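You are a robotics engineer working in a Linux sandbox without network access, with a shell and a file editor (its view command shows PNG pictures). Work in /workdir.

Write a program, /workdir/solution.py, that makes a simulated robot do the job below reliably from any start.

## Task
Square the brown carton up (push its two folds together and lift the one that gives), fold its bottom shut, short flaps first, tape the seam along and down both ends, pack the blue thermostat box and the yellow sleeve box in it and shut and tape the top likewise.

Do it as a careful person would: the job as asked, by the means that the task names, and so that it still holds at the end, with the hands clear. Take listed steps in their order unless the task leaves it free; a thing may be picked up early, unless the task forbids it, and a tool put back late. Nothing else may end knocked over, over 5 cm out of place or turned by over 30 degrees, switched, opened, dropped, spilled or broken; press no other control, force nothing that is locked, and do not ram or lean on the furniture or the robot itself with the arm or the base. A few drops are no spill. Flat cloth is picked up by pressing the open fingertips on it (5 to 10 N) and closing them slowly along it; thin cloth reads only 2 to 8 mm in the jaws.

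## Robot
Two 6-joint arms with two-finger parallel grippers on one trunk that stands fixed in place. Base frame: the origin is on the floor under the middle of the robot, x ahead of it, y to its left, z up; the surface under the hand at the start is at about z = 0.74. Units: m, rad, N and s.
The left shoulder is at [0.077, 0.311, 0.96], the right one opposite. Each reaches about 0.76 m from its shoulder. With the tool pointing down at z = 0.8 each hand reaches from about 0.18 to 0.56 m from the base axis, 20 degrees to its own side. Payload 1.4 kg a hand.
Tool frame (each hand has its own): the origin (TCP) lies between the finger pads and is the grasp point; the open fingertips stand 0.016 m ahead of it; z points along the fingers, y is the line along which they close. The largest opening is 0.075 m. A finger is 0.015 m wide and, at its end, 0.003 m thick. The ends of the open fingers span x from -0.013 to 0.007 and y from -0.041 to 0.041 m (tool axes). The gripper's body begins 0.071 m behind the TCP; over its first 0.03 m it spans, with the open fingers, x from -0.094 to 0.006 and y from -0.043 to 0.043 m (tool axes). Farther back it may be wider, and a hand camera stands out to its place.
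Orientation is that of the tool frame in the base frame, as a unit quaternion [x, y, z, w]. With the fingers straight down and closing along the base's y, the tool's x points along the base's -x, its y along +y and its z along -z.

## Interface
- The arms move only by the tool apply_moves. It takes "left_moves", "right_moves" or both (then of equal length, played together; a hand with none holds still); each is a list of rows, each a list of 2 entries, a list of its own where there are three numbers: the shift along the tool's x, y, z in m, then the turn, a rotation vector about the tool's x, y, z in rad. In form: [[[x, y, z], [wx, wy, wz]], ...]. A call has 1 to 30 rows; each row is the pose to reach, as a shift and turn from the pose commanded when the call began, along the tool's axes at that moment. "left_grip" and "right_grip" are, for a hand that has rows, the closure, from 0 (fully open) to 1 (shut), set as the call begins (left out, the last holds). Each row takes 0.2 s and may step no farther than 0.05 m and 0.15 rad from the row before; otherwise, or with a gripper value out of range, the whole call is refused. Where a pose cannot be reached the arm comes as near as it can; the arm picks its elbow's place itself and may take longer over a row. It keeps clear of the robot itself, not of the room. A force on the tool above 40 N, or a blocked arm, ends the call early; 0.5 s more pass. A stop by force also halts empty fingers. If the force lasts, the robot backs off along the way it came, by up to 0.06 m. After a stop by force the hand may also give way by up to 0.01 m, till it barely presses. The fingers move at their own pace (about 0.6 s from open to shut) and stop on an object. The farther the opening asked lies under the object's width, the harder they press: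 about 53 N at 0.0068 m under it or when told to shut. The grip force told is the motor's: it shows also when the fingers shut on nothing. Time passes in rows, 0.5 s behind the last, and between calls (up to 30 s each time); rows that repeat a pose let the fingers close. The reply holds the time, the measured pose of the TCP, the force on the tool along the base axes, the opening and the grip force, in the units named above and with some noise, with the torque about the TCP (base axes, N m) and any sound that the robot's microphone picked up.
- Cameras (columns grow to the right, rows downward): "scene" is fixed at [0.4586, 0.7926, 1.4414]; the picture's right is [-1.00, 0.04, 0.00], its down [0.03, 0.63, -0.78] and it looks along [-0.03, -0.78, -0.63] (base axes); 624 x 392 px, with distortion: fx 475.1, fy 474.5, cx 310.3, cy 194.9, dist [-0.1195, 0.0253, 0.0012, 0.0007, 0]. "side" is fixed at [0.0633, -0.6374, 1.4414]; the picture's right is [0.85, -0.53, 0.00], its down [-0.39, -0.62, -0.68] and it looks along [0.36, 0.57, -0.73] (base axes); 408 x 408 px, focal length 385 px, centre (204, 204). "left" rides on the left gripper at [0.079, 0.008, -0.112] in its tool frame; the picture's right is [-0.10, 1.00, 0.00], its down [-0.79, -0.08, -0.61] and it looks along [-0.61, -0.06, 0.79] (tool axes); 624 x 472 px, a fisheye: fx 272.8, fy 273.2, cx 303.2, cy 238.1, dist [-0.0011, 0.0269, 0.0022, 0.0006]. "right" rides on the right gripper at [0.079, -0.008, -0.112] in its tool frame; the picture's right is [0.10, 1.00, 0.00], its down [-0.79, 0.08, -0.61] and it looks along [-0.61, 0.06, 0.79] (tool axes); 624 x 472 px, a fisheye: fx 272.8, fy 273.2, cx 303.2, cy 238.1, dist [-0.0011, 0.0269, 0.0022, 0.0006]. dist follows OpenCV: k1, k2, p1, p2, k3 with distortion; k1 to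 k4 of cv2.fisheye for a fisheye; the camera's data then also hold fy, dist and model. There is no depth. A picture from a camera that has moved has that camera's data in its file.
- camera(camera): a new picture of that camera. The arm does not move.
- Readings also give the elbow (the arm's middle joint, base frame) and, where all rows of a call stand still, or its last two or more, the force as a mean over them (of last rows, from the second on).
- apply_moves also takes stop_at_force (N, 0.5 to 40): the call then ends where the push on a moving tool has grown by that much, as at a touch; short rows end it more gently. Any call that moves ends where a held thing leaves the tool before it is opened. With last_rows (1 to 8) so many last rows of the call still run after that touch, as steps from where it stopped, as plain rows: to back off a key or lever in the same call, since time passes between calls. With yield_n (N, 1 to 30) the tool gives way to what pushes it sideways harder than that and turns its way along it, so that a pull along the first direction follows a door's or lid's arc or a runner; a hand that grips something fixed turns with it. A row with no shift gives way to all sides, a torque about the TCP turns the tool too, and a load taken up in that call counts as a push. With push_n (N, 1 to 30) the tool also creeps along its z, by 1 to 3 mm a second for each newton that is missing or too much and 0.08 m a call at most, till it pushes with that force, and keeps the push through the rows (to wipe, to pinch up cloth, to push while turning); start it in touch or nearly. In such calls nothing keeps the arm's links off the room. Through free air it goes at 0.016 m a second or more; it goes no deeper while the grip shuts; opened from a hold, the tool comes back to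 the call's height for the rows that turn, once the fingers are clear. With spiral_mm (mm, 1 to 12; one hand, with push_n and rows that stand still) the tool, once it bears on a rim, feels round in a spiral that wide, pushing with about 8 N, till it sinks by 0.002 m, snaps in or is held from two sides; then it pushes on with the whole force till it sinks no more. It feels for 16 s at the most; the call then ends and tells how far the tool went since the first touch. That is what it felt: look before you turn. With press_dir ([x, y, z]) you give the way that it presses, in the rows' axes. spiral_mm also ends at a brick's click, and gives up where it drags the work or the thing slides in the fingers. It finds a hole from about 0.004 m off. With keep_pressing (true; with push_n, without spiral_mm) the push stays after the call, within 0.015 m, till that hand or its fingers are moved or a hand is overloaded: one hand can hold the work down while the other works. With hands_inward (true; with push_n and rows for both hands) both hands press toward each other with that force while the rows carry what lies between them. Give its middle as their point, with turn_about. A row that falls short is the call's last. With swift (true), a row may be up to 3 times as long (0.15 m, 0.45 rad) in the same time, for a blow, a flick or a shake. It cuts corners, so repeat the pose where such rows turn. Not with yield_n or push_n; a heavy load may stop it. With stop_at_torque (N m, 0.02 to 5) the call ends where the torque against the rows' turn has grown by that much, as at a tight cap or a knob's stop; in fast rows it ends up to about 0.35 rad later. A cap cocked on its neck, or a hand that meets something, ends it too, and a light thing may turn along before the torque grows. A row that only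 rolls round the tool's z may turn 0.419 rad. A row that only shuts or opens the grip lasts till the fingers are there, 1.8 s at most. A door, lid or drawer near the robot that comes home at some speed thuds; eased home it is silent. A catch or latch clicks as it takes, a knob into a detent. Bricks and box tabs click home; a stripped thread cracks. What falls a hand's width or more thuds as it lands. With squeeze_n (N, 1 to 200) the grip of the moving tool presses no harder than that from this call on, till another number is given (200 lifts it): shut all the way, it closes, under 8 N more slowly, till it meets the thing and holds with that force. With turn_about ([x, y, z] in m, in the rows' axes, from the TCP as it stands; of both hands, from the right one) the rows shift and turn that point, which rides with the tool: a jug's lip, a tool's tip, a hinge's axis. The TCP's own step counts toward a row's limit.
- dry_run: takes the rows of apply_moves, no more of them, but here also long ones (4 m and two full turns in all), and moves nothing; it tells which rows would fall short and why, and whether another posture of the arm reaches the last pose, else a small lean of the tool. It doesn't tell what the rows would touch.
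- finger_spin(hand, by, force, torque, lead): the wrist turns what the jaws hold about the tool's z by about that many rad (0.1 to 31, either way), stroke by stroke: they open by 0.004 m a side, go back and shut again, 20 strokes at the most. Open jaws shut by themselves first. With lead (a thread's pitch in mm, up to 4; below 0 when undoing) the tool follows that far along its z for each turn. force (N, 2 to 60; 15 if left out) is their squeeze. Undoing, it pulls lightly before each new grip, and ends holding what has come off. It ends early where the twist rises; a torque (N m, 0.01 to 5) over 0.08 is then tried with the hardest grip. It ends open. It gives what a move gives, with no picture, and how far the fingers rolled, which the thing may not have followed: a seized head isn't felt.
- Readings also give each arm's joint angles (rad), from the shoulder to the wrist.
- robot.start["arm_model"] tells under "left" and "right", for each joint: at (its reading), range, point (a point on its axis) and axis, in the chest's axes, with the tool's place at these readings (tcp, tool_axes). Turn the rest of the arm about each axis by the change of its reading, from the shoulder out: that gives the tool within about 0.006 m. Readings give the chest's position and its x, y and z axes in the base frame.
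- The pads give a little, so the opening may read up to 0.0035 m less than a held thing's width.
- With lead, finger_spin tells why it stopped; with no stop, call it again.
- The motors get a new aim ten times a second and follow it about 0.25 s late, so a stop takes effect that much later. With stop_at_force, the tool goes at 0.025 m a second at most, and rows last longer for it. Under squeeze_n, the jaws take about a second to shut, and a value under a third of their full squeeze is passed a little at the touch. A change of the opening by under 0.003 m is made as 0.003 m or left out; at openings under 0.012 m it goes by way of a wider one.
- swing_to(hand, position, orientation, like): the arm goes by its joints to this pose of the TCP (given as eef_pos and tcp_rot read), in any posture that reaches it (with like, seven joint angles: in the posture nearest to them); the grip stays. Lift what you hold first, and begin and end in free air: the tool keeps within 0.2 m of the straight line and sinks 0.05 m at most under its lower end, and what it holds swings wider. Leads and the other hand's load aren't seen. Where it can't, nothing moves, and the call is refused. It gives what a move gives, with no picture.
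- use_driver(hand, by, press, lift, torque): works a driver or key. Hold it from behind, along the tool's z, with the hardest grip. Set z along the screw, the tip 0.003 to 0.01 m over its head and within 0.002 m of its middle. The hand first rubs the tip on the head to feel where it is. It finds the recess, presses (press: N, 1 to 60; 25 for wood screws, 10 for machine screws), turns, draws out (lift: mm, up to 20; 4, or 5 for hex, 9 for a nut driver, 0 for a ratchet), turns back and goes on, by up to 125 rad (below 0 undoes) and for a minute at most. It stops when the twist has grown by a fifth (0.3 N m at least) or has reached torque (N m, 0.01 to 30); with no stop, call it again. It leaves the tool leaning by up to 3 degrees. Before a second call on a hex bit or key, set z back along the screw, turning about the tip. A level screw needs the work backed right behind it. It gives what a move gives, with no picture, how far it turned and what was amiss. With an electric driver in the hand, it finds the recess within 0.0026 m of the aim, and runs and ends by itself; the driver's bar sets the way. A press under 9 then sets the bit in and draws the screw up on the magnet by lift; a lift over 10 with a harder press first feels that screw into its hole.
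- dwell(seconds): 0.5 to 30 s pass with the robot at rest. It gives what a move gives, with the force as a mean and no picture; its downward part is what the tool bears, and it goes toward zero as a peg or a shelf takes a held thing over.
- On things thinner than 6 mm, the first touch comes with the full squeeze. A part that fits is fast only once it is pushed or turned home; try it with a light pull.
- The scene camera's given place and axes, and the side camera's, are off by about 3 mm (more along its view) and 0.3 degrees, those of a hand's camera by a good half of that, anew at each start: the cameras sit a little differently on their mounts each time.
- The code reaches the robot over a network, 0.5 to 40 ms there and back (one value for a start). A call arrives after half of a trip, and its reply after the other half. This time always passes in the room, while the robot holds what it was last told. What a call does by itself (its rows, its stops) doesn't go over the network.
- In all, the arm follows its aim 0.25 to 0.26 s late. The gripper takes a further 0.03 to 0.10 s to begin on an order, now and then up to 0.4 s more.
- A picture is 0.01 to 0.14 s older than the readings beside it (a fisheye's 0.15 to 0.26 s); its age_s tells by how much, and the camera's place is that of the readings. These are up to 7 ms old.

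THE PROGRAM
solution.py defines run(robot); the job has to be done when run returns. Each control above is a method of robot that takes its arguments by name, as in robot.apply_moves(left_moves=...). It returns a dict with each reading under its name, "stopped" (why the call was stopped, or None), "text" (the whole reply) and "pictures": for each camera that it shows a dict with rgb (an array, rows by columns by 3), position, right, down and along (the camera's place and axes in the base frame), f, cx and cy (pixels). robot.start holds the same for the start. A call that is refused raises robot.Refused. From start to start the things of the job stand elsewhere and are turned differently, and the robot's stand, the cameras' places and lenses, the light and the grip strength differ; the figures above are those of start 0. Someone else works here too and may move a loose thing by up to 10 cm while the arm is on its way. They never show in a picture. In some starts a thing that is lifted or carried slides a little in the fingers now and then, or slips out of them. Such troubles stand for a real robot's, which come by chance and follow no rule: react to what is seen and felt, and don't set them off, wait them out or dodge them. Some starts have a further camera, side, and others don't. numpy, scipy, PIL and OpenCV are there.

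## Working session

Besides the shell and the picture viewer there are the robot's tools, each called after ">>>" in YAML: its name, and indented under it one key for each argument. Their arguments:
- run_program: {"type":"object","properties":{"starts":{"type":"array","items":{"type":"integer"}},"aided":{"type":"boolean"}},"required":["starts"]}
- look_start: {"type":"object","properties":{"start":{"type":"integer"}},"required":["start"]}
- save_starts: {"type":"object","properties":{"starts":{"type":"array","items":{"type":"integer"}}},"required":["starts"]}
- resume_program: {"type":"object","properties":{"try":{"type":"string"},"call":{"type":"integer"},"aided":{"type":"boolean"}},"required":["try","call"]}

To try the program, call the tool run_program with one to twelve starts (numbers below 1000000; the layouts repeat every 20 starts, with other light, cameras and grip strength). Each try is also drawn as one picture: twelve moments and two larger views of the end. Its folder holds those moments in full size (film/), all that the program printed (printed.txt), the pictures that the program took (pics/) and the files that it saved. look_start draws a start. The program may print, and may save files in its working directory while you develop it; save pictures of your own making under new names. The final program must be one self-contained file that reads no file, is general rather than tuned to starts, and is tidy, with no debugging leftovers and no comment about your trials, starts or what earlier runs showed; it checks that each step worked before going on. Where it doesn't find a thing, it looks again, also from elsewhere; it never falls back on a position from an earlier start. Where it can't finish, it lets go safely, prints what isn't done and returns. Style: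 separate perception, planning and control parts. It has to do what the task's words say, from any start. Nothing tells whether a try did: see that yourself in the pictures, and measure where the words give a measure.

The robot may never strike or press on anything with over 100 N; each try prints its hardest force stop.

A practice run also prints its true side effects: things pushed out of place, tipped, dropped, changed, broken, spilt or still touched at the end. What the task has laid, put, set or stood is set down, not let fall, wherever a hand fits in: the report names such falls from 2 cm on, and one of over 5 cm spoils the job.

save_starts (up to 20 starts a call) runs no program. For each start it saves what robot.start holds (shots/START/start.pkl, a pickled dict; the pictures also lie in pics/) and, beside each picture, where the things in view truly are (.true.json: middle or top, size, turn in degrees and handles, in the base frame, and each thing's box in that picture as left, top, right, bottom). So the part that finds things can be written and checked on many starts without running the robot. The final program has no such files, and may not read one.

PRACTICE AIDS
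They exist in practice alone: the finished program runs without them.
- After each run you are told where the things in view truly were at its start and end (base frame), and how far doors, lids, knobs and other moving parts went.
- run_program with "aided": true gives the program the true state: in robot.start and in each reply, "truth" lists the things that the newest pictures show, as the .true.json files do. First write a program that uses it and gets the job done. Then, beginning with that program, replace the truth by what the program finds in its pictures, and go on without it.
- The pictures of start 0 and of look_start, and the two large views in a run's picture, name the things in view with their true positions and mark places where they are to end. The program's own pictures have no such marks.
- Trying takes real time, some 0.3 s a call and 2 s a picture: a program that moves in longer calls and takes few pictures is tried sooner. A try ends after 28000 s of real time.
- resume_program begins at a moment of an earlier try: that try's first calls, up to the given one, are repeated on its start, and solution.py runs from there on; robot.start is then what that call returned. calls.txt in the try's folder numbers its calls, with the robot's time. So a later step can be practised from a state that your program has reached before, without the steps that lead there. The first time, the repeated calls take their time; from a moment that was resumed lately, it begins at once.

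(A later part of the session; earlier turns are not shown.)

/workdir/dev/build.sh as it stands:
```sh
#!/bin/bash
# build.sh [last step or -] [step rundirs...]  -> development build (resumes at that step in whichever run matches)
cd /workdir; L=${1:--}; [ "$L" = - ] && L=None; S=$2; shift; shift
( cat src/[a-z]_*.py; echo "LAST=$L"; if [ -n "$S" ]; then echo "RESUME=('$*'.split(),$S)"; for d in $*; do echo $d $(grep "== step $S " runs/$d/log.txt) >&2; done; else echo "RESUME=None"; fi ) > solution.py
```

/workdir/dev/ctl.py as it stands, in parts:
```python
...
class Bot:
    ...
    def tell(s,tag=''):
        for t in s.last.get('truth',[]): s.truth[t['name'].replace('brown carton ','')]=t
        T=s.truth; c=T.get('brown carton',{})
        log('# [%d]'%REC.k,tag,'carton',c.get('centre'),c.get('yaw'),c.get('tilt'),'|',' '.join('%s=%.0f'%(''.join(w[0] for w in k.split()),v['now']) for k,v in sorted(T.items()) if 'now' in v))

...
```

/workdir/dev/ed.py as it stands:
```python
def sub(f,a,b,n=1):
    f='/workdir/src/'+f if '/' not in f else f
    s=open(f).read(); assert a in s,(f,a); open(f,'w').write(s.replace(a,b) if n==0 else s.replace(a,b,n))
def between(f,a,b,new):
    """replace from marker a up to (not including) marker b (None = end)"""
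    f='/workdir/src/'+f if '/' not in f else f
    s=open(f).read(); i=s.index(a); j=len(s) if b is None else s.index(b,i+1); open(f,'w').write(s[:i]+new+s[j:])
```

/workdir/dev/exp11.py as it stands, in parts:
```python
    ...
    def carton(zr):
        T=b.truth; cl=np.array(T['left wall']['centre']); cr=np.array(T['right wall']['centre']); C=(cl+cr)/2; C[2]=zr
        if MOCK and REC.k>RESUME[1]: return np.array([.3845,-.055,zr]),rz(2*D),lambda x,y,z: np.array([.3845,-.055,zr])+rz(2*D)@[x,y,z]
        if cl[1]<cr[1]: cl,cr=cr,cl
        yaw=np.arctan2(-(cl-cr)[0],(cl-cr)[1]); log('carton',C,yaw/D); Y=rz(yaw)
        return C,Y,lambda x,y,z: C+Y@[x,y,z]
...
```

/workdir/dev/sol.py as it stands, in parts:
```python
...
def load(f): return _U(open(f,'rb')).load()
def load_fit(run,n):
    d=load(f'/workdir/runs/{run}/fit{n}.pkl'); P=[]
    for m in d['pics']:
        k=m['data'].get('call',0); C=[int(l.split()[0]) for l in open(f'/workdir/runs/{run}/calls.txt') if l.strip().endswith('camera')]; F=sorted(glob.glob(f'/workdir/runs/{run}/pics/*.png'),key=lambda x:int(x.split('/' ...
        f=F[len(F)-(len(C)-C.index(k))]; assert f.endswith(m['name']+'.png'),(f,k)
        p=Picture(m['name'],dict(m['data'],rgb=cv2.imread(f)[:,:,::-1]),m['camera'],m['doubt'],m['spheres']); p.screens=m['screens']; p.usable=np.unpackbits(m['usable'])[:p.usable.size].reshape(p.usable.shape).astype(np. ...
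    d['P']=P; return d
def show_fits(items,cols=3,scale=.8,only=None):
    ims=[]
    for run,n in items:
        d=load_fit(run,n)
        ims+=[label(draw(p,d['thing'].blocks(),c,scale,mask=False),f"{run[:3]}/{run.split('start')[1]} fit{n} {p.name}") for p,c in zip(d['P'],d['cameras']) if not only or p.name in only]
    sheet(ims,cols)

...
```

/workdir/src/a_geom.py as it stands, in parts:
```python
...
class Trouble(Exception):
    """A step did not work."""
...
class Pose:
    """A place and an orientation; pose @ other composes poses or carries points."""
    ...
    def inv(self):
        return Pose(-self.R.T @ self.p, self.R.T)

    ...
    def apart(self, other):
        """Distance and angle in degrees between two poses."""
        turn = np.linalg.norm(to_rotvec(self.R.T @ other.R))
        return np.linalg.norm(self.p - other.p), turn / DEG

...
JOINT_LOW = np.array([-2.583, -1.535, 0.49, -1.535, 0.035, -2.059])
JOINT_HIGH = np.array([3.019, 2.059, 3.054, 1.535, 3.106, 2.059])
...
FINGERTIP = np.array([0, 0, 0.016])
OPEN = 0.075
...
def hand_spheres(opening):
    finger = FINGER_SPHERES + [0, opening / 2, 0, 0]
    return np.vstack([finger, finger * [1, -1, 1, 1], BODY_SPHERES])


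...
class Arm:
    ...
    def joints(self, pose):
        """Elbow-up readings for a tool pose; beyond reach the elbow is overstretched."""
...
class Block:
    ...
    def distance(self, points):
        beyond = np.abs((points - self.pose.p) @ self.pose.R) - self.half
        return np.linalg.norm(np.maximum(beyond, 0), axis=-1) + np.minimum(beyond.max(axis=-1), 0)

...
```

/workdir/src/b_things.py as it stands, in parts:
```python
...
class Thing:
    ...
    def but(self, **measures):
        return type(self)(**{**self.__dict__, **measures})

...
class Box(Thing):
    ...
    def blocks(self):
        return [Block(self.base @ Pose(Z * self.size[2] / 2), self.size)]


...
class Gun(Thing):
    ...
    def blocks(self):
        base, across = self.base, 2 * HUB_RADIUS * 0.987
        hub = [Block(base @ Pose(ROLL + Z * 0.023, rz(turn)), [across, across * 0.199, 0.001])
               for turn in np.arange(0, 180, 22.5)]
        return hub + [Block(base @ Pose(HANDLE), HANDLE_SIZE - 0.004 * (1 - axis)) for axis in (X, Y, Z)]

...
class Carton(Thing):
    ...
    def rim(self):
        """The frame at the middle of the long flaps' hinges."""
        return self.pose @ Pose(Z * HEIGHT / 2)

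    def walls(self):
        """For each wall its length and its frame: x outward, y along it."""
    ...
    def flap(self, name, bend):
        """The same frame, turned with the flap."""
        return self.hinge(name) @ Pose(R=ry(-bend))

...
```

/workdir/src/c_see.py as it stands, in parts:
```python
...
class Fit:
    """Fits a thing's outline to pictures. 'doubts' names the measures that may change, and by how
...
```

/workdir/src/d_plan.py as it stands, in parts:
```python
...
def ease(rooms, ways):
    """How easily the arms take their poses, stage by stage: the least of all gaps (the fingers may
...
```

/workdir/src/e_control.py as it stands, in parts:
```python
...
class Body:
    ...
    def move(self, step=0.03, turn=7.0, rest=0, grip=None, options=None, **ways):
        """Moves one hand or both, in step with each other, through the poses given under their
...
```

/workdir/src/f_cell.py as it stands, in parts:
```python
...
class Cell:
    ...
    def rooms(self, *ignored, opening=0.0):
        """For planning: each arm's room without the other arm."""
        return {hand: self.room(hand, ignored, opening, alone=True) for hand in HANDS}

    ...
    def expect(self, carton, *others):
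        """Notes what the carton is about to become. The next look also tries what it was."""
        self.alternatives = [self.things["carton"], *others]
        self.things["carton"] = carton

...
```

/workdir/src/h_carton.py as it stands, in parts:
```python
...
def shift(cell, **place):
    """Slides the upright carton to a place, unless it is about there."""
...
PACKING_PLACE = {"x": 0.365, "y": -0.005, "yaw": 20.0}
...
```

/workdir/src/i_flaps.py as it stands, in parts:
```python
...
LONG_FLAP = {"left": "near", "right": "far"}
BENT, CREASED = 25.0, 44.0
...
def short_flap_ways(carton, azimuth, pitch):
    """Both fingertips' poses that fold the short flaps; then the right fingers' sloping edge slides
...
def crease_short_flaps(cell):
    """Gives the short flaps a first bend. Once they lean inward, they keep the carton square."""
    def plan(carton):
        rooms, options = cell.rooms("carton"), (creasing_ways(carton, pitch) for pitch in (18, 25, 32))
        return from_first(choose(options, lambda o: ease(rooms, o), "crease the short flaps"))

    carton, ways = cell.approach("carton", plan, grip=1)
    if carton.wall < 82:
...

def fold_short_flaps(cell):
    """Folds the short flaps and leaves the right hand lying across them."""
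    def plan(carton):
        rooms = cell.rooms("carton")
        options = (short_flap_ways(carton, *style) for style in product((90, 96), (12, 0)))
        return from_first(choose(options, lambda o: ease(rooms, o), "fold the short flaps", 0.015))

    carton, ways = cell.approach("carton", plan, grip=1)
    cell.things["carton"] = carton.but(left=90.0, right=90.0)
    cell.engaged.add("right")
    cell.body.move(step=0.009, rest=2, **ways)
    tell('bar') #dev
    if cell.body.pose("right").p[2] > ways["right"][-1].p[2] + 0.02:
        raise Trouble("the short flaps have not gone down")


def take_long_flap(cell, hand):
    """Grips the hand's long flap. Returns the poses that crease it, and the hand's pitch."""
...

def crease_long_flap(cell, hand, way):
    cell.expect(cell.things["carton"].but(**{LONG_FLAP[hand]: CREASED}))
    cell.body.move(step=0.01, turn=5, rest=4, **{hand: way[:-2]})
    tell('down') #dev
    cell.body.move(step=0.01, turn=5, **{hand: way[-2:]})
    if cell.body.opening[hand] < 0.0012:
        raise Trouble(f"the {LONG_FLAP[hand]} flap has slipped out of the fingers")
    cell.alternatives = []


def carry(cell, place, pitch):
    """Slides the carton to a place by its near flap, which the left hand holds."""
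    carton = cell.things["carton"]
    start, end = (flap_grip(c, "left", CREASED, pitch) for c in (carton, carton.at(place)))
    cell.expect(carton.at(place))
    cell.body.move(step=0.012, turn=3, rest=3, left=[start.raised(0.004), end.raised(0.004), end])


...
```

```bash
cd /workdir && W=220 dev/lg 069_start0 11 | tail -70
```

```text
{'name': 'yellow sleeve box', 'centre': [0.368, -0.01, 0.767], 'size': [0.135, 0.054, 0.04], 'yaw': -71.0, 'tilt': 0, 'foot_top_z': [0.747, 0.787]}
inside [1.]
# [297] fit4 yellow q=0.63 le24/38 x=0.370 y=-0.011 yaw=109 sd3.7 err [ 2. -1.  0.] yaw -0.3 tilt 0
choose take the blue thermostat box  0.043
 [298] t=541 r [ 0.349 -0.269  1.028] e[ 2.  1. -1.] 0.4d F[ 3. -1.  1.] w0.000
choose take the blue thermostat box  0.043
 [299] t=545 l [0.498 0.207 0.843] e[2. 2. 4.] 0.3d F[-0. -0.  2.] w0.075
# [301] fit5 blue t q=1.00 sc23/23 le66/66 x=0.496 y=0.205 yaw=-0 sd2.4 err [-2. -0.  0.] yaw -0.3 tilt 0
choose take the blue thermostat box  0.043
 [302] t=547 l [0.496 0.205 0.77 ] e[-0.  0.  1.] 0.3d F[-0.  1.  2.] w0.075
 [303] t=550 l [0.495 0.205 0.768] e[-0.  0. -1.] 0.3d F[-0. -0.  0.] w0.053
 [304] t=551 l [0.495 0.205 0.801] e[ 1.  0. -5.] 0.3d F[ 1. -0. -5.] w0.053
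 [305] t=556 l [ 0.365 -0.008  0.98 ] e[-1.  1. -2.] 0.7d F[-5.  4. -5.] w0.053
# [308] fit6 carton q=0.98 sc55/55 le61/63 ri46/48 x=0.365 y=-0.006 yaw=19 near=2 left=-2 far=0 right=2 sd2.4  f[ 0 -1  0] n[0 1 0] l[0 0 0] r[-1  0  0] | bbf=90 fbf=90 lbf=90 lw=90 rbf=90
# [309] fit7 blue t q=1.00 le40/40 x=0.001 y=-0.000 z=0.034 yaw=180 pitch=-1 sd1.1 err [ 1.  0. -2.] yaw -0.4 tilt 13
 [310] t=561 l [ 0.365 -0.009  0.821] e[-1. -2. -0.] 0.3d F[-4.  5.  1.] w0.053
T [311] in [0.438, 0.02, 0.792] -71.0 90 bbf=90 fbf=90 lbf=90 lw=90 rbf=90 rw=90
 [312] t=563 l [ 0.365 -0.01   0.822] e[-1. -2.  0.] 0.5d F[-0.  2. -0.] w0.066
 [313] t=566 l [ 0.367 -0.009  0.977] e[ 2.  1. -3.] 0.3d F[ 5. -5.  2.] w0.066
T [314] out [0.438, 0.02, 0.792] -71.0 90 bbf=90 fbf=90 lbf=90 lw=90 rbf=90 rw=90
{'name': 'blue thermostat box', 'centre': [0.367, -0.009, 0.807], 'size': [0.135, 0.054, 0.04], 'yaw': -71.0, 'tilt': 0, 'foot_top_z': [0.787, 0.827]}
inside [1.]
# [315] fit8 blue t q=1.00 le51/51 x=0.368 y=-0.009 yaw=109 sd2.9 err [1. 0. 0.] yaw 0.2 tilt 0
== step 12 fold_flaps at call 315 t=566 real=565
choose fold the short flaps  0.019
 [316] t=573 l [0.328 0.139 0.902] e[-1.  1. -2.] 0.5d F[3. 1. 1.] w0.000
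 [317] t=579 r [ 0.421 -0.144  0.911] e[ 0. -2. -1.] 0.4d F[-6. -1.  0.] w0.000
 [318] t=581 r [ 0.427 -0.141  0.904] e[-0. -2. -1.] 0.6d F[ 1. -0.  1.] w0.000
# [321] fit9 carton q=0.93 sc47/48 le99/111 ri67/70 x=0.363 y=-0.006 yaw=20 near=2 left=-2 far=-1 right=1 sd1.7  f[-2  0  0] n[-2  0  0] l[-3  0  0] r[-2  0  0] | bbf=90 fbf=90 lbf=90 lw=90 rbf=90
choose fold the short flaps  0.02
 [322] t=587 l [0.35  0.072 0.856] e[ 15. -18.  18.] 6.9d F[-5.  1. 14.] w0.000 r [0.368 0.019 0.857] e[ 1. -3.  0.] 0.6d F[-3. -6.  3.] w0.000
 [323] t=592 l [0.323 0.15  0.902] e[ 3. -0. -0.] 0.5d F[ 4. -1. -0.] w0.000 r [0.362 0.032 0.844] e[ 5. -1.  6.] 1.5d F[ 1. -7. 13.] w0.000
T [324] bar [0.432, 0.033, 0.792] -72.0 90 bbf=90 fbf=90 lbf=90 ltf=91 lw=90 rbf=90 rtf=98 rw=90
choose fold the near flap  0.01
 [325] t=596 l [0.245 0.098 0.915] e[-2. -1. -3.] 1.0d F[ 2. -0.  1.] w0.075
# [327] fit10 carton q=0.87 sc45/51 le81/94 x=0.358 y=0.009 yaw=18 near=1 far=-1 sd2.3  f[-1 -1  0] n[-1 -1  0] l[-2 -1  0] r[-1  0  0] | bbf=90 fbf=90 lbf=90 ltf=53 lw=90 rbf=90 rtf=98
choose fold the near flap  0.01
 [328] t=599 l [0.257 0.074 0.893] e[-1.  1. -3.] 0.6d F[-2.  3.  2.] w0.075
 [329] t=601 l [0.258 0.074 0.894] e[ 0.  1. -2.] 0.2d F[-1.  0.  0.] w0.003
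 [330] t=604 l [0.294 0.079 0.896] e[ 6. -4. 10.] 12.2d F[-15.   8.  12.] w0.013
 [331] t=606 r [ 0.389 -0.027  0.964] e[ 1.  0. -2.] 0.6d F[ 1.  1. -3.] w0.000
 [332] t=609 l [0.33  0.086 0.896] e[23. -4. 47.] 54.4d F[-2.  2.  9.] w0.011
   TEXT ['stops so far: 1, the hardest at 51 N', 'stopped in row 10 (left hand): the force on the tool passed its limit at 51 N (the readings are from after the stop); the commanded pose is now the measured o
!! retry a move stopped: stopped in row 10 (left hand): the force on the tool passed its limit at 51 N (the readings are from after the stop); the commanded pose is now the measured one
 [333] t=610 l [0.331 0.086 0.896] e[1. 0. 0.] 0.4d F[-3.  4.  9.] w0.011
   TEXT ['stops so far: 1, the hardest at 51 N']
 [334] t=611 r [ 0.391 -0.026  0.964] e[ 1.  1. -0.] 0.2d F[ 2. -0.  2.] w0.000
   TEXT ['stops so far: 1, the hardest at 51 N']
 [335] t=612 l [0.322 0.086 0.888] e[-8.  0. -8.] 13.1d F[1. 2. 4.] w0.030
   TEXT ['stops so far: 1, the hardest at 51 N']
 [336] t=613 l [0.321 0.098 0.888] e[  1. -25.  -8.] 4.4d F[ 3. -3.  1.] w0.030
   TEXT ['left hand out of reach, approached as far as the arm can: row 2 (row 2: joint 5 at its end (1 is at the shoulder); short by 0.006 m and 0.035 rad)', 'stops so far: 1, the hardest at 51 N']
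choose fold the near flap  0.01
 [337] t=616 l [0.286 0.132 0.897] e[-3. -1.  3.] 4.0d F[ 3.  0. -2.] w0.074
   TEXT ['stops so far: 1, the hardest at 51 N']
# [339] fit11 carton q=0.88 sc57/59 le87/105 x=0.380 y=0.010 yaw=-6 near=-2 far=-1 sd2.5  f[-1  0  0] n[0 4 0] l[-2  3  0] r[0 2 0] | bbf=90 fbf=90 lbf=90 ltf=52 lw=87 rbf=90 rtf=94
!! retry the arms have no room to fold the near flap
 [340] t=618 l [0.286 0.132 0.897] e[-0.  0.  0.] 0.1d F[ 2. -0. -2.] w0.074
   TEXT ['stops so far: 1, the hardest at 51 N']
 [341] t=619 r [ 0.391 -0.025  0.964] e[ 1.  1. -0.] 0.1d F[-5. -2. -2.] w0.000
   TEXT ['stops so far: 1, the hardest at 51 N']
 [342] t=620 l [0.284 0.168 0.908] e[-1.  3. -3.] 0.6d F[-2. -2.  0.] w0.074
   TEXT ['stops so far: 1, the hardest at 51 N']
!! retry the arms have no room to fold the short flaps
 [343] t=621 l [0.283 0.17  0.906] e[-1.  2. -2.] 0.1d F[-2. -2.  2.] w0.074
   TEXT ['stops so far: 1, the hardest at 51 N']
 [344] t=622 r [ 0.391 -0.024  0.962] e[ 0.  1. -1.] 0.3d F[-5. -2. -1.] w0.000
   TEXT ['stops so far: 1, the hardest at 51 N']
!! retry the arms have no room to fold the short flaps
!! Trouble('the arms have no room to fold the short flaps') 
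```

```bash
cd /workdir && dev/sp <<'E'
show_fits([('069_start0',9),('069_start0',10)],cols=3,scale=.9)
E
grep -E "^(32[1-4]) " runs/069_start0/calls.txt | cut -c1-200; ls runs/069_start0/film
```

```text
321 580.7 s camera
322 587.4 s apply_moves
323 592.1 s apply_moves
324 592.1 s camera
00_0s.png
01_42s.png
02_73s.png
03_116s.png
04_164s.png
05_209s.png
06_297s.png
07_371s.png
08_514s.png
09_581s.png
10_596s.png
11_622s.png
```

View /workdir/v/a.png

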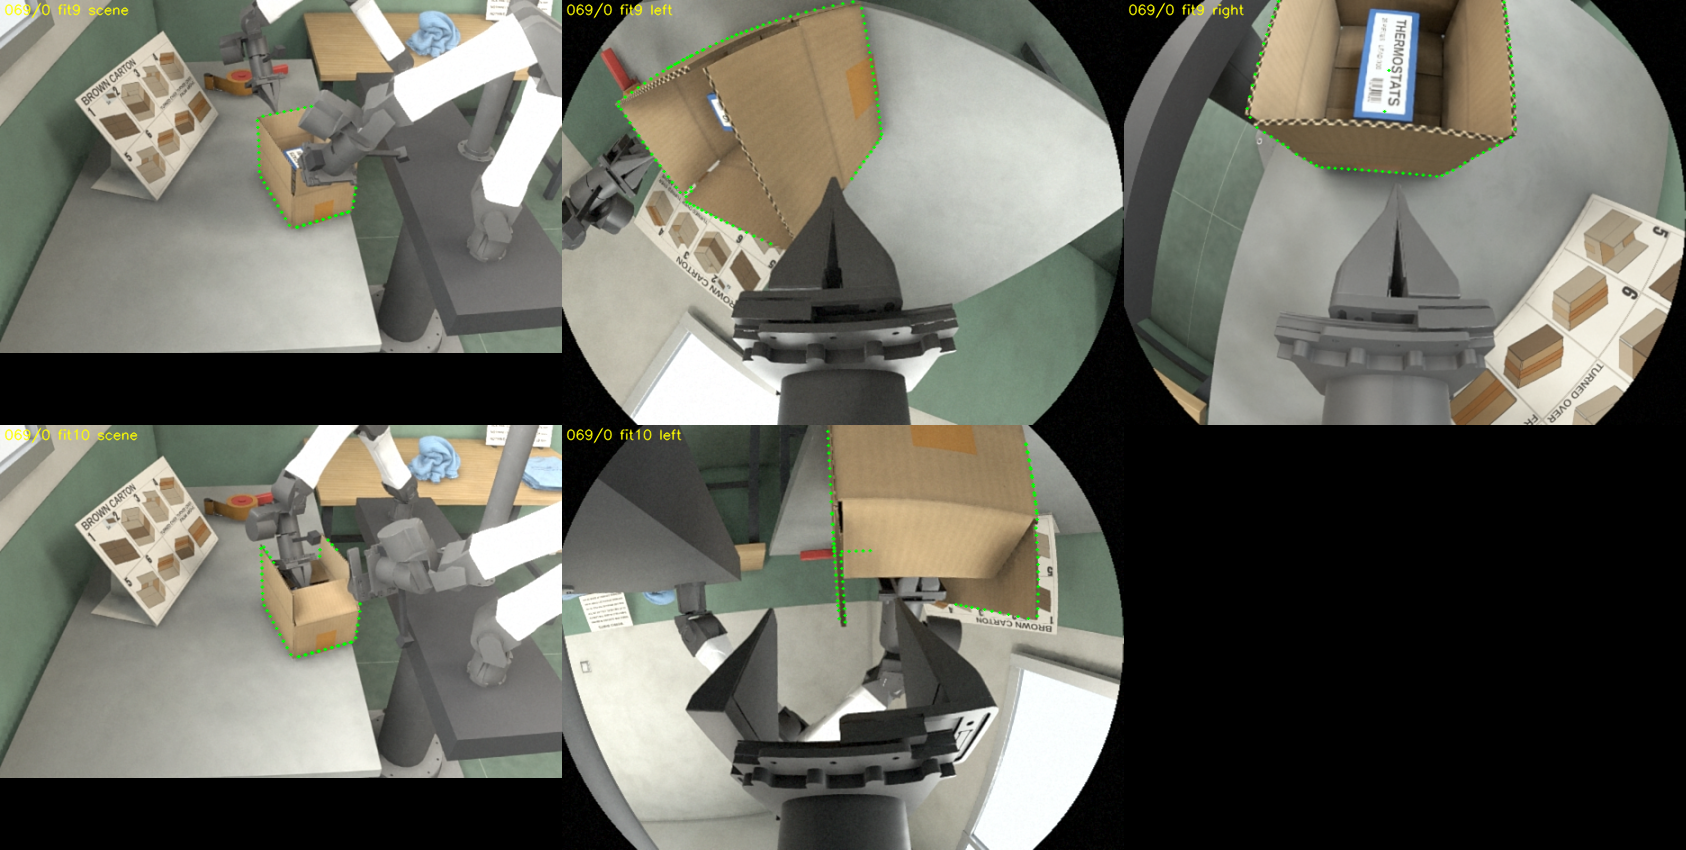

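```bash
cd /workdir && for r in 066_start0 066_start7 066_start12 065_start4 065_start12 062_start19 064_start19; do echo $r; grep -B6 -A5 -E '^T .* bar ' runs/$r/log.txt | grep -E 'r \[.*r \[|l \[.* r \[|^T|^#' | cut -c1-230; done
```

```text
066_start0
# [159] fit28 carton q=0.88 sc48/48 le111/135 ri129/144 x=0.350 y=-0.078 yaw=11 near=-2 left=54 far=-2 right=53 sway=0 wall=87 sd1.9  n[ 0 -1  0] f[ 0 -1 -1] l[ 0  0 -1] r[ 0  0 -1] | lbf=53 lw=87 rbf=52
 [160] t=267 l [0.347 0.011 0.924] e[ 9. -9.  7.] 3.4d F[ 3. -4.  4.] w0.000 r [ 0.355 -0.045  0.919] e[2. 2. 6.] 2.2d F[ 1. -2. 10.] w0.000
 [161] t=270 l [0.333 0.082 0.975] e[ 1. -1. -1.] 0.6d F[ 3. -1.  1.] w0.000 r [ 0.353 -0.038  0.918] e[ 1. -0.  5.] 1.2d F[ 1. -4.  7.] w0.000
T [162] bar [0.273, -0.073, 0.866] -81.0 90 btf=3 lbf=99 lw=87 rbf=102 rw=87
# [165] fit29 carton q=0.91 sc45/50 le78/85 x=0.351 y=-0.069 yaw=11 near=0 far=-2 sway=-0 wall=89 sd3.4  n[  2 -10  -1] f[0 1 0] l[-3 -5 -1] r[ 5 -4 -1] | lbf=99 lw=87 rbf=102
066_start7
# [163] fit29 carton q=0.91 sc26/28 le119/130 ri130/143 x=0.349 y=-0.080 yaw=13 near=-2 left=53 far=-2 right=51 sway=0 wall=87 sd1.9  n[1 0 0] f[ 1 -1 -1] l[ 1  0 -1] r[ 0  0 -1] | lbf=53 lw=87 rbf=50
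 [164] t=266 l [0.346 0.004 0.928] e[ 13. -14.  12.] 6.1d F[-1. -2.  5.] w0.000 r [ 0.354 -0.045  0.921] e[2. 4. 8.] 2.1d F[-2. -3.  8.] w0.000
 [165] t=270 l [0.326 0.079 0.975] e[ 0. -1. -0.] 0.5d F[ 1. -1. -1.] w0.000 r [ 0.351 -0.039  0.918] e[1. 0. 5.] 0.8d F[-3. -5.  5.] w0.000
T [166] bar [0.27, -0.077, 0.866] -80.0 90 btf=3 lbf=99 lw=87 rbf=98 rw=87
# [169] fit30 carton q=0.88 sc36/42 le78/87 x=0.348 y=-0.069 yaw=12 near=1 far=-3 sway=-1 wall=87 sd3.8  n[ 1 -5 -2] f[0 2 1] l[-4 -3 -1] r[ 5 -1 -1] | lbf=99 lw=87 rbf=98
066_start12
# [147] fit26 carton q=0.89 sc18/18 le119/132 ri126/144 x=0.357 y=-0.087 yaw=12 near=-2 left=54 far=-3 right=52 sway=1 wall=87 sd1.9  n[-2  0  0] f[-2  0 -1] l[-3  0 -1] r[-2  0 -1] | lbf=54 lw=87 rbf=51
 [148] t=235 l [0.353 0.001 0.924] e[  8. -10.   8.] 4.0d F[ 2. -3.  4.] w0.000 r [ 0.364 -0.053  0.92 ] e[2. 2. 7.] 1.5d F[-0. -2. 10.] w0.000
 [149] t=239 l [0.339 0.074 0.975] e[ 1. -0. -0.] 0.5d F[ 3. -1.  1.] w0.000 r [ 0.361 -0.045  0.917] e[1. 1. 4.] 0.8d F[ 0. -3.  8.] w0.000
T [150] bar [0.284, -0.081, 0.866] -81.0 90 btf=3 lbf=100 lw=87 rbf=102 rw=87
# [153] fit27 carton q=0.85 sc22/23 le70/85 x=0.359 y=-0.071 yaw=14 near=0 far=-1 sway=0 wall=85 sd4.2  n[-1 -2  0] f[-1  5 -1] l[-9  0 -1] r[8 3 0] | lbf=100 lw=87 rbf=102
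065_start4
# [145] fit26 carton q=0.68 sc51/51 le113/173 ri86/142 x=0.346 y=-0.084 yaw=11 wall=87 sway=1 near=-1 left=53 far=-4 right=51 sd1.9  n[-1  2  0] f[-1  0 -1] l[-1  1 -1] r[-2  1 -1] | lbf=53 lw=87 rbf=50
 [146] t=229 l [0.338 0.009 0.927] e[ 2. -3.  2.] 1.4d F[ 5. -4. -0.] w0.000 r [ 0.353 -0.05   0.92 ] e[2. 3. 6.] 1.8d F[-4.  0.  7.] w0.000
 [147] t=233 l [0.33  0.076 0.975] e[ 1. -1. -0.] 0.6d F[ 2. -3.  1.] w0.000 r [ 0.35  -0.043  0.917] e[ 1. -0.  4.] 0.9d F[ 0. -4.  6.] w0.000
T [148] bar [0.268, -0.077, 0.866] -83.0 90 bbf=-4 lbf=98 lw=87 rbf=99 rw=87
# [151] fit27 carton q=0.92 sc47/49 le72/81 x=0.342 y=-0.072 yaw=7 wall=88 sway=-0 near=-1 left=90 far=-3 right=90 sd4.1  n[-3 -1 -1] f[-3 -2  0] l[-1 -1 -1] r[-3 -1 -1] | lbf=98 lw=87 rbf=99
065_start12
# [150] fit28 carton q=0.88 sc18/18 le118/136 ri128/145 x=0.357 y=-0.084 yaw=12 wall=87 sway=1 near=-2 left=53 far=-3 right=53 sd1.9  n[-2 -1  0] f[-3 -1 -1] l[-3 -1 -1] r[-3 -1 -1] | lbf=53 lw=87 rbf=52
 [151] t=228 l [0.351 0.005 0.923] e[ 8. -9.  8.] 3.8d F[ 0. -1.  2.] w0.000 r [ 0.364 -0.05   0.918] e[2. 1. 5.] 1.5d F[-2. -3. 10.] w0.000
 [152] t=232 l [0.339 0.077 0.973] e[ 2. -0. -2.] 0.4d F[ 3. -2.  0.] w0.000 r [ 0.359 -0.042  0.916] e[0. 1. 3.] 0.8d F[-3. -3.  7.] w0.000
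T [153] bar [0.282, -0.078, 0.866] -80.0 90 lbf=100 lw=87 rbf=104 rw=87
# [156] fit29 carton q=0.88 sc22/23 le75/87 x=0.357 y=-0.068 yaw=13 wall=87 sway=0 near=0 left=90 far=-1 right=90 sd4.2  n[-1 -3  0] f[-2  1 -1] l[-7 -2 -1] r[3 0 0] | lbf=100 lw=87 rbf=104
# [160] fit30 carton q=0.95 le72/80 sc29/29 si53/53 x=0.355 y=-0.068 yaw=10 wall=87 sway=0 near=-1 left=90 far=-2 right=90 sd2.6  n[-2  0  0] f[-3 -1 -1] l[-2 -1 -1] r[-3 -1 -1] | lbf=100 lw=87 rbf=104
062_start19
# [349] fit11 carton q=0.90 sc20/20 le93/106 ri65/72 x=0.365 y=-0.005 yaw=20 near=2 left=-1 far=-1 right=-0 sd1.8  f[-1  0  0] n[-2  0  0] l[-1  0  0] r[-1  0  0] | bbf=90 fbf=90 lbf=90 lw=90 rbf=90
 [350] t=572 l [0.355 0.075 0.855] e[ 20. -16.  16.] 7.4d F[-2.  0. 12.] w0.000 r [0.369 0.019 0.857] e[ 2. -4.  0.] 0.5d F[ 1. -8.  3.] w0.000
 [351] t=576 l [0.324 0.15  0.902] e[ 2. -1. -0.] 0.6d F[ 3. -1. -1.] w0.000 r [0.363 0.034 0.845] e[ 5. -1.  6.] 1.1d F[-0. -8. 11.] w0.000
T [352] bar [0.432, 0.028, 0.792] -73.0 90 bbf=90 fbf=90 lbf=90 ltf=98 lw=90 rbf=90 rtf=98 rw=90
# [355] fit12 carton q=0.92 sc21/21 le80/89 x=0.359 y=0.005 yaw=18 near=1 left=90 far=-1 right=90 sd3.4  f[ 0 -1  0] n[ 0 -1  0] l[ 0 -1  0] r[0 0 0] | bbf=90 fbf=90 lbf=90 ltf=98 lw=90 rbf=90 rtf=98
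064_start19
```

```bash
cd /workdir && dev/sp <<'E'
cell=load('/workdir/runs/069_start0/step12.pkl')[0]; c=cell.things['carton']
W=short_flap_ways(c,90,12); S=hand_spheres(0); rooms=cell.rooms('carton'); why(rooms,W)
B=c.but(left=90.,right=90.).blocks(); names=[f+k for f in c.walls() for k in ('wall','flap','under')]
for i,(l,r) in enumerate(zip(W['left'],W['right'])):
    o=f'{i}'
    for h,p in (('L',l),('R',r)):
        C=p@S[:,:3]
        for n in ('nearflap','farflap'):
            d=B[names.index(n)].distance(C)-S[:,3]; o+=f' {h}{n[:4]} {d.min()*1e3:.0f}(s{d.argmin()})'
    d=np.linalg.norm((l@S[:,:3])[:,None]-(r@S[:,:3])[None],axis=-1)-S[:,3][:,None]-S[:,3]; o+=f' hands {d.min()*1e3:.0f}{np.unravel_index(d.argmin(),d.shape)}'
    q=cell.body.arms['left'].joints(l)
    print(o, np.round((c.rim.inv()@l@FINGERTIP)*1e3), np.round((c.rim.inv()@r@FINGERTIP)*1e3), np.round(np.minimum(q-JOINT_LOW,JOINT_HIGH-q),2))
print(len(S)); print(S[14:])
print(np.round((c.rim.inv()@Pose([.35,.072,.856],W['left'][9].R)@FINGERTIP)*1e3))
E
grep -E '^32[23] ' runs/069_start0/joints.txt | awk '{printf "%s %s ", $1,$2; for(i=4;i<10;i++) printf "%.3f ", $(i+6)-$i; for(i=16;i<22;i++) printf "%.2f ", $i; print ""}'
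```

```text
left: margin 0.71 (pose 13 joint 2) shelf 0.081 (p9 s44) table 0.125 (p9 s18) mastI 0.191 (p6 s7) shelfI 0.079 (p9 s44) blocks 0.371 (p9 s31)
right: margin 0.19 (pose 13 joint 5) shelf 0.104 (p0 s0) table 0.128 (p11 s31) mastI 0.203 (p13 s1) shelfI 0.101 (p0 s0) blocks 0.199 (p0 s17)
arms 0.021 (11, 25, 25)
0 Lnear 88(s7) Lfarf 57(s10) Rnear 87(s7) Rfarf 62(s0) hands 268(7, 7) [ 15. 139.  47.] [  15. -136.   49.] [2.72 1.47 0.74 1.14 1.22 1.42]
1 Lnear 83(s7) Lfarf 50(s10) Rnear 80(s9) Rfarf 56(s0) hands 240(7, 7) [ 15. 126.  54.] [  15. -123.   55.] [2.68 1.49 0.78 1.13 1.24 1.38]
2 Lnear 79(s9) Lfarf 43(s10) Rnear 73(s9) Rfarf 49(s1) hands 211(7, 7) [ 15. 111.  57.] [  15. -108.   57.] [2.64 1.52 0.82 1.13 1.26 1.35]
3 Lnear 77(s9) Lfarf 37(s3) Rnear 68(s9) Rfarf 42(s2) hands 182(7, 7) [15. 96. 56.] [ 15. -94.  55.] [2.6  1.55 0.85 1.14 1.28 1.31]
4 Lnear 75(s9) Lfarf 29(s3) Rnear 64(s9) Rfarf 36(s2) hands 153(7, 7) [15. 81. 51.] [ 15. -80.  50.] [2.57 1.6  0.88 1.17 1.3  1.28]
5 Lnear 63(s26) Lfarf 23(s6) Rnear 60(s11) Rfarf 34(s4) hands 128(7, 7) [15. 69. 43.] [ 15. -68.  42.] [2.54 1.64 0.89 1.21 1.31 1.26]
6 Lnear 48(s26) Lfarf 8(s6) Rnear 56(s18) Rfarf 29(s4) hands 113(7, 7) [15. 64. 29.] [ 15. -58.  31.] [2.52 1.68 0.88 1.27 1.32 1.25]
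7 Lnear 39(s26) Lfarf -1(s6) Rnear 49(s18) Rfarf 25(s19) hands 109(7, 7) [15. 66. 15.] [ 15. -51.  19.] [2.53 1.71 0.84 1.33 1.32 1.25]
8 Lnear 37(s26) Lfarf -5(s13) Rnear 45(s18) Rfarf 19(s19) hands 111(7, 7) [15. 72.  4.] [ 15. -47.   4.] [2.54 1.72 0.8  1.38 1.31 1.26]
9 Lnear 38(s26) Lfarf -13(s13) Rnear 44(s18) Rfarf 16(s19) hands 107(7, 7) [15. 77. -4.] [ 15. -37.   7.] [2.56 1.73 0.77 1.41 1.3  1.27]
10 Lnear 38(s26) Lfarf -13(s13) Rnear 43(s16) Rfarf 15(s17) hands 25(7, 7) [15. 77. -4.] [15. 45.  7.] [2.56 1.73 0.77 1.41 1.3  1.27]
11 Lnear 38(s26) Lfarf -13(s13) Rnear 43(s18) Rfarf 15(s19) hands 24(7, 7) [15. 77. -4.] [15. 45.  0.] [2.56 1.73 0.77 1.41 1.3  1.27]
12 Lnear 59(s26) Lfarf 19(s13) Rnear 43(s18) Rfarf 15(s19) hands 38(7, 7) [15. 84. 27.] [15. 45.  0.] [2.57 1.64 0.81 1.28 1.29 1.29]
13 Lnear 94(s7) Lfarf 67(s10) Rnear 43(s18) Rfarf 15(s19) hands 100(7, 7) [ 15. 153.  46.] [15. 55.  0.] [2.76 1.44 0.71 1.13 1.2  1.46]
27
[[-0.074 -0.024 -0.088  0.021]
 [-0.074  0.024 -0.088  0.021]
 [-0.044 -0.024 -0.088  0.021]
 [-0.044  0.024 -0.088  0.021]
 [-0.014 -0.024 -0.088  0.021]
 [-0.014  0.024 -0.088  0.021]
 [-0.044  0.    -0.12   0.033]
 [-0.044  0.    -0.147  0.033]
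 [-0.044  0.    -0.175  0.033]
 [ 0.005  0.    -0.143  0.009]
 [ 0.03   0.    -0.138  0.009]
 [ 0.055  0.    -0.132  0.009]
 [ 0.086  0.    -0.128  0.021]]
[14. 70. -0.]
322 0 0.002 -0.012 -0.013 -0.083 -0.055 0.010 -4.80 1.20 13.80 0.21 -0.67 0.13 
322 1 -0.006 -0.001 -0.006 0.016 0.008 -0.010 -3.10 -6.30 2.70 -0.06 -0.01 0.03 
323 0 0.000 0.006 -0.004 -0.007 0.004 0.004 3.70 -1.30 -0.40 -0.01 -0.03 0.04 
323 1 -0.008 -0.017 -0.002 -0.001 0.007 -0.007 1.30 -6.60 13.40 -1.10 -0.51 0.05 
```

```bash
cd /workdir && dev/sp <<'E'
S=hand_spheres(0)
for run,st in (('069_start0',12),('066_start0',8),('066_start7',8),('066_start12',8)):
  cell=load(f'/workdir/runs/{run}/step{st}.pkl')[0]; c=cell.things['carton']; rooms=cell.rooms('carton')
  B=c.but(left=90.,right=90.,near=0.,far=0.).blocks(); names=[f+k for f in c.walls() for k in ('wall','flap','under')]
  for pitch in (12,18,24,28,32,36):
    W=short_flap_ways(c,90,pitch); o=f'{run} {pitch} ease {ease(rooms,W):.3f} L {ease(rooms,{"left":W["left"]}):.3f}'
    for n in ('nearflap','farflap'):
        o+=f' {n} '+str(round(1e3*min((B[names.index(n)].distance(p@S[:,:3])-S[:,3]).min() for p in W['left'])))
    print(o)
E
```

```text
069_start0 12 ease 0.019 L 0.071 nearflap 36 farflap -13
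069_start0 18 ease 0.019 L 0.063 nearflap 35 farflap -4
069_start0 24 ease 0.019 L 0.049 nearflap 34 farflap 6
069_start0 28 ease 0.019 L 0.038 nearflap 36 farflap 12
069_start0 32 ease 0.019 L 0.029 nearflap 30 farflap 17
069_start0 36 ease 0.019 L 0.019 nearflap 23 farflap 22
066_start0 12 ease 0.020 L 0.084 nearflap 33 farflap -11
066_start0 18 ease 0.020 L 0.093 nearflap 32 farflap -3
066_start0 24 ease 0.020 L 0.093 nearflap 33 farflap 7
066_start0 28 ease 0.020 L 0.088 nearflap 34 farflap 14
066_start0 32 ease 0.020 L 0.083 nearflap 28 farflap 20
066_start0 36 ease 0.020 L 0.078 nearflap 21 farflap 26
066_start7 12 ease 0.020 L 0.086 nearflap 33 farflap -11
066_start7 18 ease 0.020 L 0.095 nearflap 32 farflap -3
066_start7 24 ease 0.020 L 0.091 nearflap 33 farflap 7
066_start7 28 ease 0.020 L 0.087 nearflap 34 farflap 14
066_start7 32 ease 0.020 L 0.082 nearflap 28 farflap 21
066_start7 36 ease 0.020 L 0.077 nearflap 21 farflap 26
066_start12 12 ease 0.016 L 0.086 nearflap 34 farflap -11
066_start12 18 ease 0.017 L 0.095 nearflap 32 farflap -3
066_start12 24 ease 0.017 L 0.095 nearflap 33 farflap 7
066_start12 28 ease 0.017 L 0.090 nearflap 35 farflap 14
066_start12 32 ease 0.017 L 0.085 nearflap 28 farflap 20
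066_start12 36 ease 0.018 L 0.080 nearflap 21 farflap 25
```

```bash
cd /workdir && for r in 066_start0 066_start7 066_start12 062_start19; do echo $r; grep -A22 -E '^T .* bar ' runs/$r/log.txt | grep -vE '^choose' | cut -c1-130 | sed -n '5,10p;15,19p'; done; dev/sp <<'E'
for run,n in (('069_start0',10),('066_start0',29),('066_start7',30),('066_start12',27)):
    d=load_fit(run,n); g=d['guess']
    for alt in (g,g.but(left=50.)):
        f=Fit(alt,alt.doubts,d['P']); print(run,alt.left,round(f.thing.left),f.match,f.seen,round(f.quality,2),round(f.match.sum()*f.quality,1))
E
```

```text
066_start0
 [167] t=279 l [0.257 0.008 0.967] e[-1.  1. -2.] 0.5d F[-0.  1.  0.] w0.003
 [168] t=282 l [0.289 0.014 0.956] e[-1.  0. -1.] 1.4d F[-0.  0.  0.] w0.003
 [169] t=284 r [ 0.367 -0.104  1.035] e[-1. -3. -2.] 0.5d F[-6. -0. -3.] w0.000
 [170] t=288 l [0.31  0.019 0.927] e[0. 1. 4.] 2.5d F[-1.  1.  8.] w0.003
T [171] down [0.276, -0.072, 0.87] -80.0 91 btf=3 fbf=78 lbf=89 lw=87 rbf=88 rw=87
 [172] t=290 l [0.294 0.014 0.954] e[-1. -0. -1.] 0.2d F[ 5. -0. -0.] w0.003
 [178] t=302 r [ 0.394 -0.149  0.925] e[ 2. -0.  2.] 1.2d F[-1. -0.  5.] w0.003
T [179] down [0.274, -0.074, 0.867] -80.0 90 bbf=80 fbf=44 lbf=89 lw=89 rbf=89 rw=89
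 [180] t=304 r [ 0.407 -0.146  0.954] e[-0. -0. -0.] 0.5d F[-5.  4.  1.] w0.003
 [181] t=306 r [ 0.408 -0.147  0.954] e[ 0. -1.  0.] 0.2d F[-2. -0.  1.] w0.029
 [182] t=308 r [ 0.396 -0.201  0.976] e[-1. -0. -0.] 0.5d F[-3.  3.  1.] w0.029
066_start7
 [171] t=279 l [0.25  0.008 0.968] e[-2.  0. -1.] 0.5d F[ 1. -0.  1.] w0.003
 [172] t=282 l [0.282 0.014 0.959] e[-1.  0.  1.] 1.7d F[-3.  1.  1.] w0.003
 [173] t=284 r [ 0.368 -0.102  1.038] e[-1.  0. -1.] 0.5d F[-7. -1. -3.] w0.000
 [174] t=287 l [0.302 0.019 0.928] e[-1. -0.  4.] 2.2d F[-2.  1.  8.] w0.003
T [175] down [0.271, -0.077, 0.868] -79.0 90 btf=3 fbf=79 lbf=89 lw=87 rbf=88 rw=87
 [176] t=290 l [0.286 0.015 0.955] e[-1. -0.  2.] 0.6d F[ 5. -3. -1.] w0.003
 [182] t=301 r [ 0.392 -0.154  0.926] e[ 2. -0.  3.] 1.6d F[2. 0. 4.] w0.003
T [183] down [0.27, -0.077, 0.867] -79.0 90 bbf=80 fbf=43 lbf=89 lw=88 rbf=89 rw=88
 [184] t=304 r [ 0.407 -0.151  0.955] e[ 1. -0.  1.] 0.8d F[-4.  4.  1.] w0.003
 [185] t=305 r [ 0.407 -0.151  0.956] e[ 0. -0.  1.] 0.2d F[-3.  2.  0.] w0.030
 [186] t=307 r [ 0.397 -0.204  0.975] e[ 0.  1. -2.] 0.5d F[-2.  3.  0.] w0.030
066_start12
 [155] t=248 l [0.259 0.006 0.969] e[-3. -1. -1.] 0.7d F[ 1. -1. -0.] w0.003
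 [156] t=250 l [0.292 0.013 0.959] e[-2. -1.  0.] 2.0d F[-5. -2.  0.] w0.003
 [157] t=253 r [ 0.381 -0.108  1.037] e[ 2.  0. -1.] 0.5d F[-6. -0. -3.] w0.000
 [158] t=256 l [0.312 0.018 0.926] e[-1. -1.  3.] 2.4d F[-0. -1.  4.] w0.003
T [159] down [0.282, -0.081, 0.868] -77.0 90 fbf=79 lbf=89 lw=87 rbf=88 rw=87
 [160] t=259 l [0.296 0.016 0.955] e[-2.  0. -0.] 0.5d F[ 2. -1.  2.] w0.003
 [166] t=271 r [ 0.402 -0.149  0.925] e[1. 1. 3.] 0.9d F[ 0. -0.  2.] w0.003
T [167] down [0.283, -0.08, 0.867] -77.0 90 bbf=80 fbf=43 lbf=89 lw=88 rbf=89 rw=88
 [168] t=273 r [ 0.418 -0.145  0.953] e[ 1.  1. -0.] 0.8d F[-5.  2.  1.] w0.003
 [169] t=275 r [ 0.418 -0.145  0.953] e[0. 0. 0.] 0.1d F[-3. -0. -0.] w0.030
 [170] t=277 r [ 0.406 -0.198  0.976] e[-0.  0. -3.] 0.5d F[ 2.  0. -3.] w0.030
062_start19
 [357] t=585 l [0.259 0.068 0.896] e[-1. -1. -1.] 0.4d F[0. 0. 0.] w0.003
 [358] t=587 l [0.29  0.079 0.885] e[0. 0. 0.] 1.6d F[-6.  2. -2.] w0.003
 [359] t=590 r [ 0.389 -0.027  0.963] e[ 1.  1. -2.] 0.6d F[-1.  0. -2.] w0.000
 [360] t=593 l [0.311 0.085 0.852] e[ 2. -0.  1.] 1.8d F[-3.  1.  6.] w0.003
T [361] down [0.436, 0.03, 0.792] -73.0 90 bbf=90 btf=80 fbf=90 lbf=90 ltf=89 lw=90 rbf=90 rtf=89 rw=90
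 [362] t=596 l [0.296 0.08  0.881] e[ 2. -0. -1.] 0.6d F[ 3. -1. -1.] w0.003
 [368] t=608 r [ 0.415 -0.072  0.852] e[2. 0. 2.] 2.4d F[-2. -1.  4.] w0.003
T [369] down [0.435, 0.032, 0.792] -72.0 90 bbf=90 btf=44 fbf=90 ftf=80 lbf=90 ltf=89 lw=90 rtf=89 rw=90
 [370] t=610 r [ 0.428 -0.069  0.881] e[-0. -1. -0.] 0.8d F[-4.  0.  0.] w0.003
 [371] t=611 r [ 0.429 -0.069  0.882] e[ 1. -1.  0.] 0.2d F[-4.  1.  1.] w0.029
 [372] t=613 r [ 0.431 -0.126  0.895] e[-0.  0. -1.] 0.4d F[ 5. -2. -4.] w0.029
069_start0 90.0 90 [45 81] [51 94] 0.87 109.5
069_start0 50.0 52 [44 91] [51 98] 0.91 122.3
066_start0 90.0 90 [45 78] [50 85] 0.91 112.1
066_start0 50.0 43 [45 69] [50 88] 0.83 94.2
066_start7 90.0 90 [36 78] [42 87] 0.88 100.7
066_start7 50.0 49 [33 71] [35 90] 0.83 86.5
066_start12 90.0 90 [22 70] [23 85] 0.85 78.4
066_start12 50.0 52 [21 63] [22 88] 0.76 64.1
```

```bash
cd /workdir && python3 - <<'E'
exec(open('dev/ed.py').read())
f='i_flaps.py'
sub(f,'product((90, 96), (12, 0))','product((90, 96), (30, 25))')
sub(f,'''    cell.things["carton"] = carton.but(left=90.0, right=90.0)
    cell.engaged.add("right")''','''    cell.expect(carton.but(left=90.0, right=90.0), carton.but(left=50.0, right=90.0))
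    cell.engaged.add("right")''')
between(f,'def crease_long_flap','def carry','''def bend_flap(cell, hand, way, rest=2):
    """Rolls a hand with its flap. A flap that jams pries the fingers apart."""
    cell.body.move(step=0.01, turn=5, rest=rest, **{hand: way})
    if not 0.0012 < cell.body.opening[hand] < 0.008:
        raise Trouble(f"the {LONG_FLAP[hand]} flap has jammed or slipped out of the fingers")


def crease_long_flap(cell, hand, way):
    cell.expect(cell.things["carton"].but(**{LONG_FLAP[hand]: CREASED}))
    bend_flap(cell, hand, way[:-2], rest=4)
    tell('down') #dev
    bend_flap(cell, hand, way[-2:], rest=0)
    cell.alternatives = []


''')
sub(f,'''    def plan(carton):
        wide, shut = cell.rooms("carton", opening=OPEN), cell.rooms("carton")
        pitches''','''    def plan(carton):
        if carton.right == 90 and carton.left < 75:
            raise Trouble("a short flap has sprung up again")
        wide, shut = cell.rooms("carton", opening=OPEN), cell.rooms("carton")
        pitches''')
sub(f,'''        fold_short_flaps(cell)
    way, pitch = take_long_flap(cell, "left")
    body.move(step=0.01, turn=5, left=way[:2], rest=2)''','''        if cell.things["carton"].upright:
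            shift(cell, **PACKING_PLACE)
        fold_short_flaps(cell)
    way, pitch = take_long_flap(cell, "left")
    bend_flap(cell, "left", way[:2])''')
E
dev/build.sh -; OMP_NUM_THREADS=1 python3 dev/mock3.py 0 1
```

```text
start 1 205 calls 615 s robot 17 s cpu {'margin': (0.07, 4), 'fixed': (0.012, 114, 'left'), 'arms': (0.013, 187)}
start 0 188 calls 578 s robot 18 s cpu {'margin': (0.1, 144), 'fixed': (0.012, 106, 'left'), 'arms': (0.005, 75)}
```

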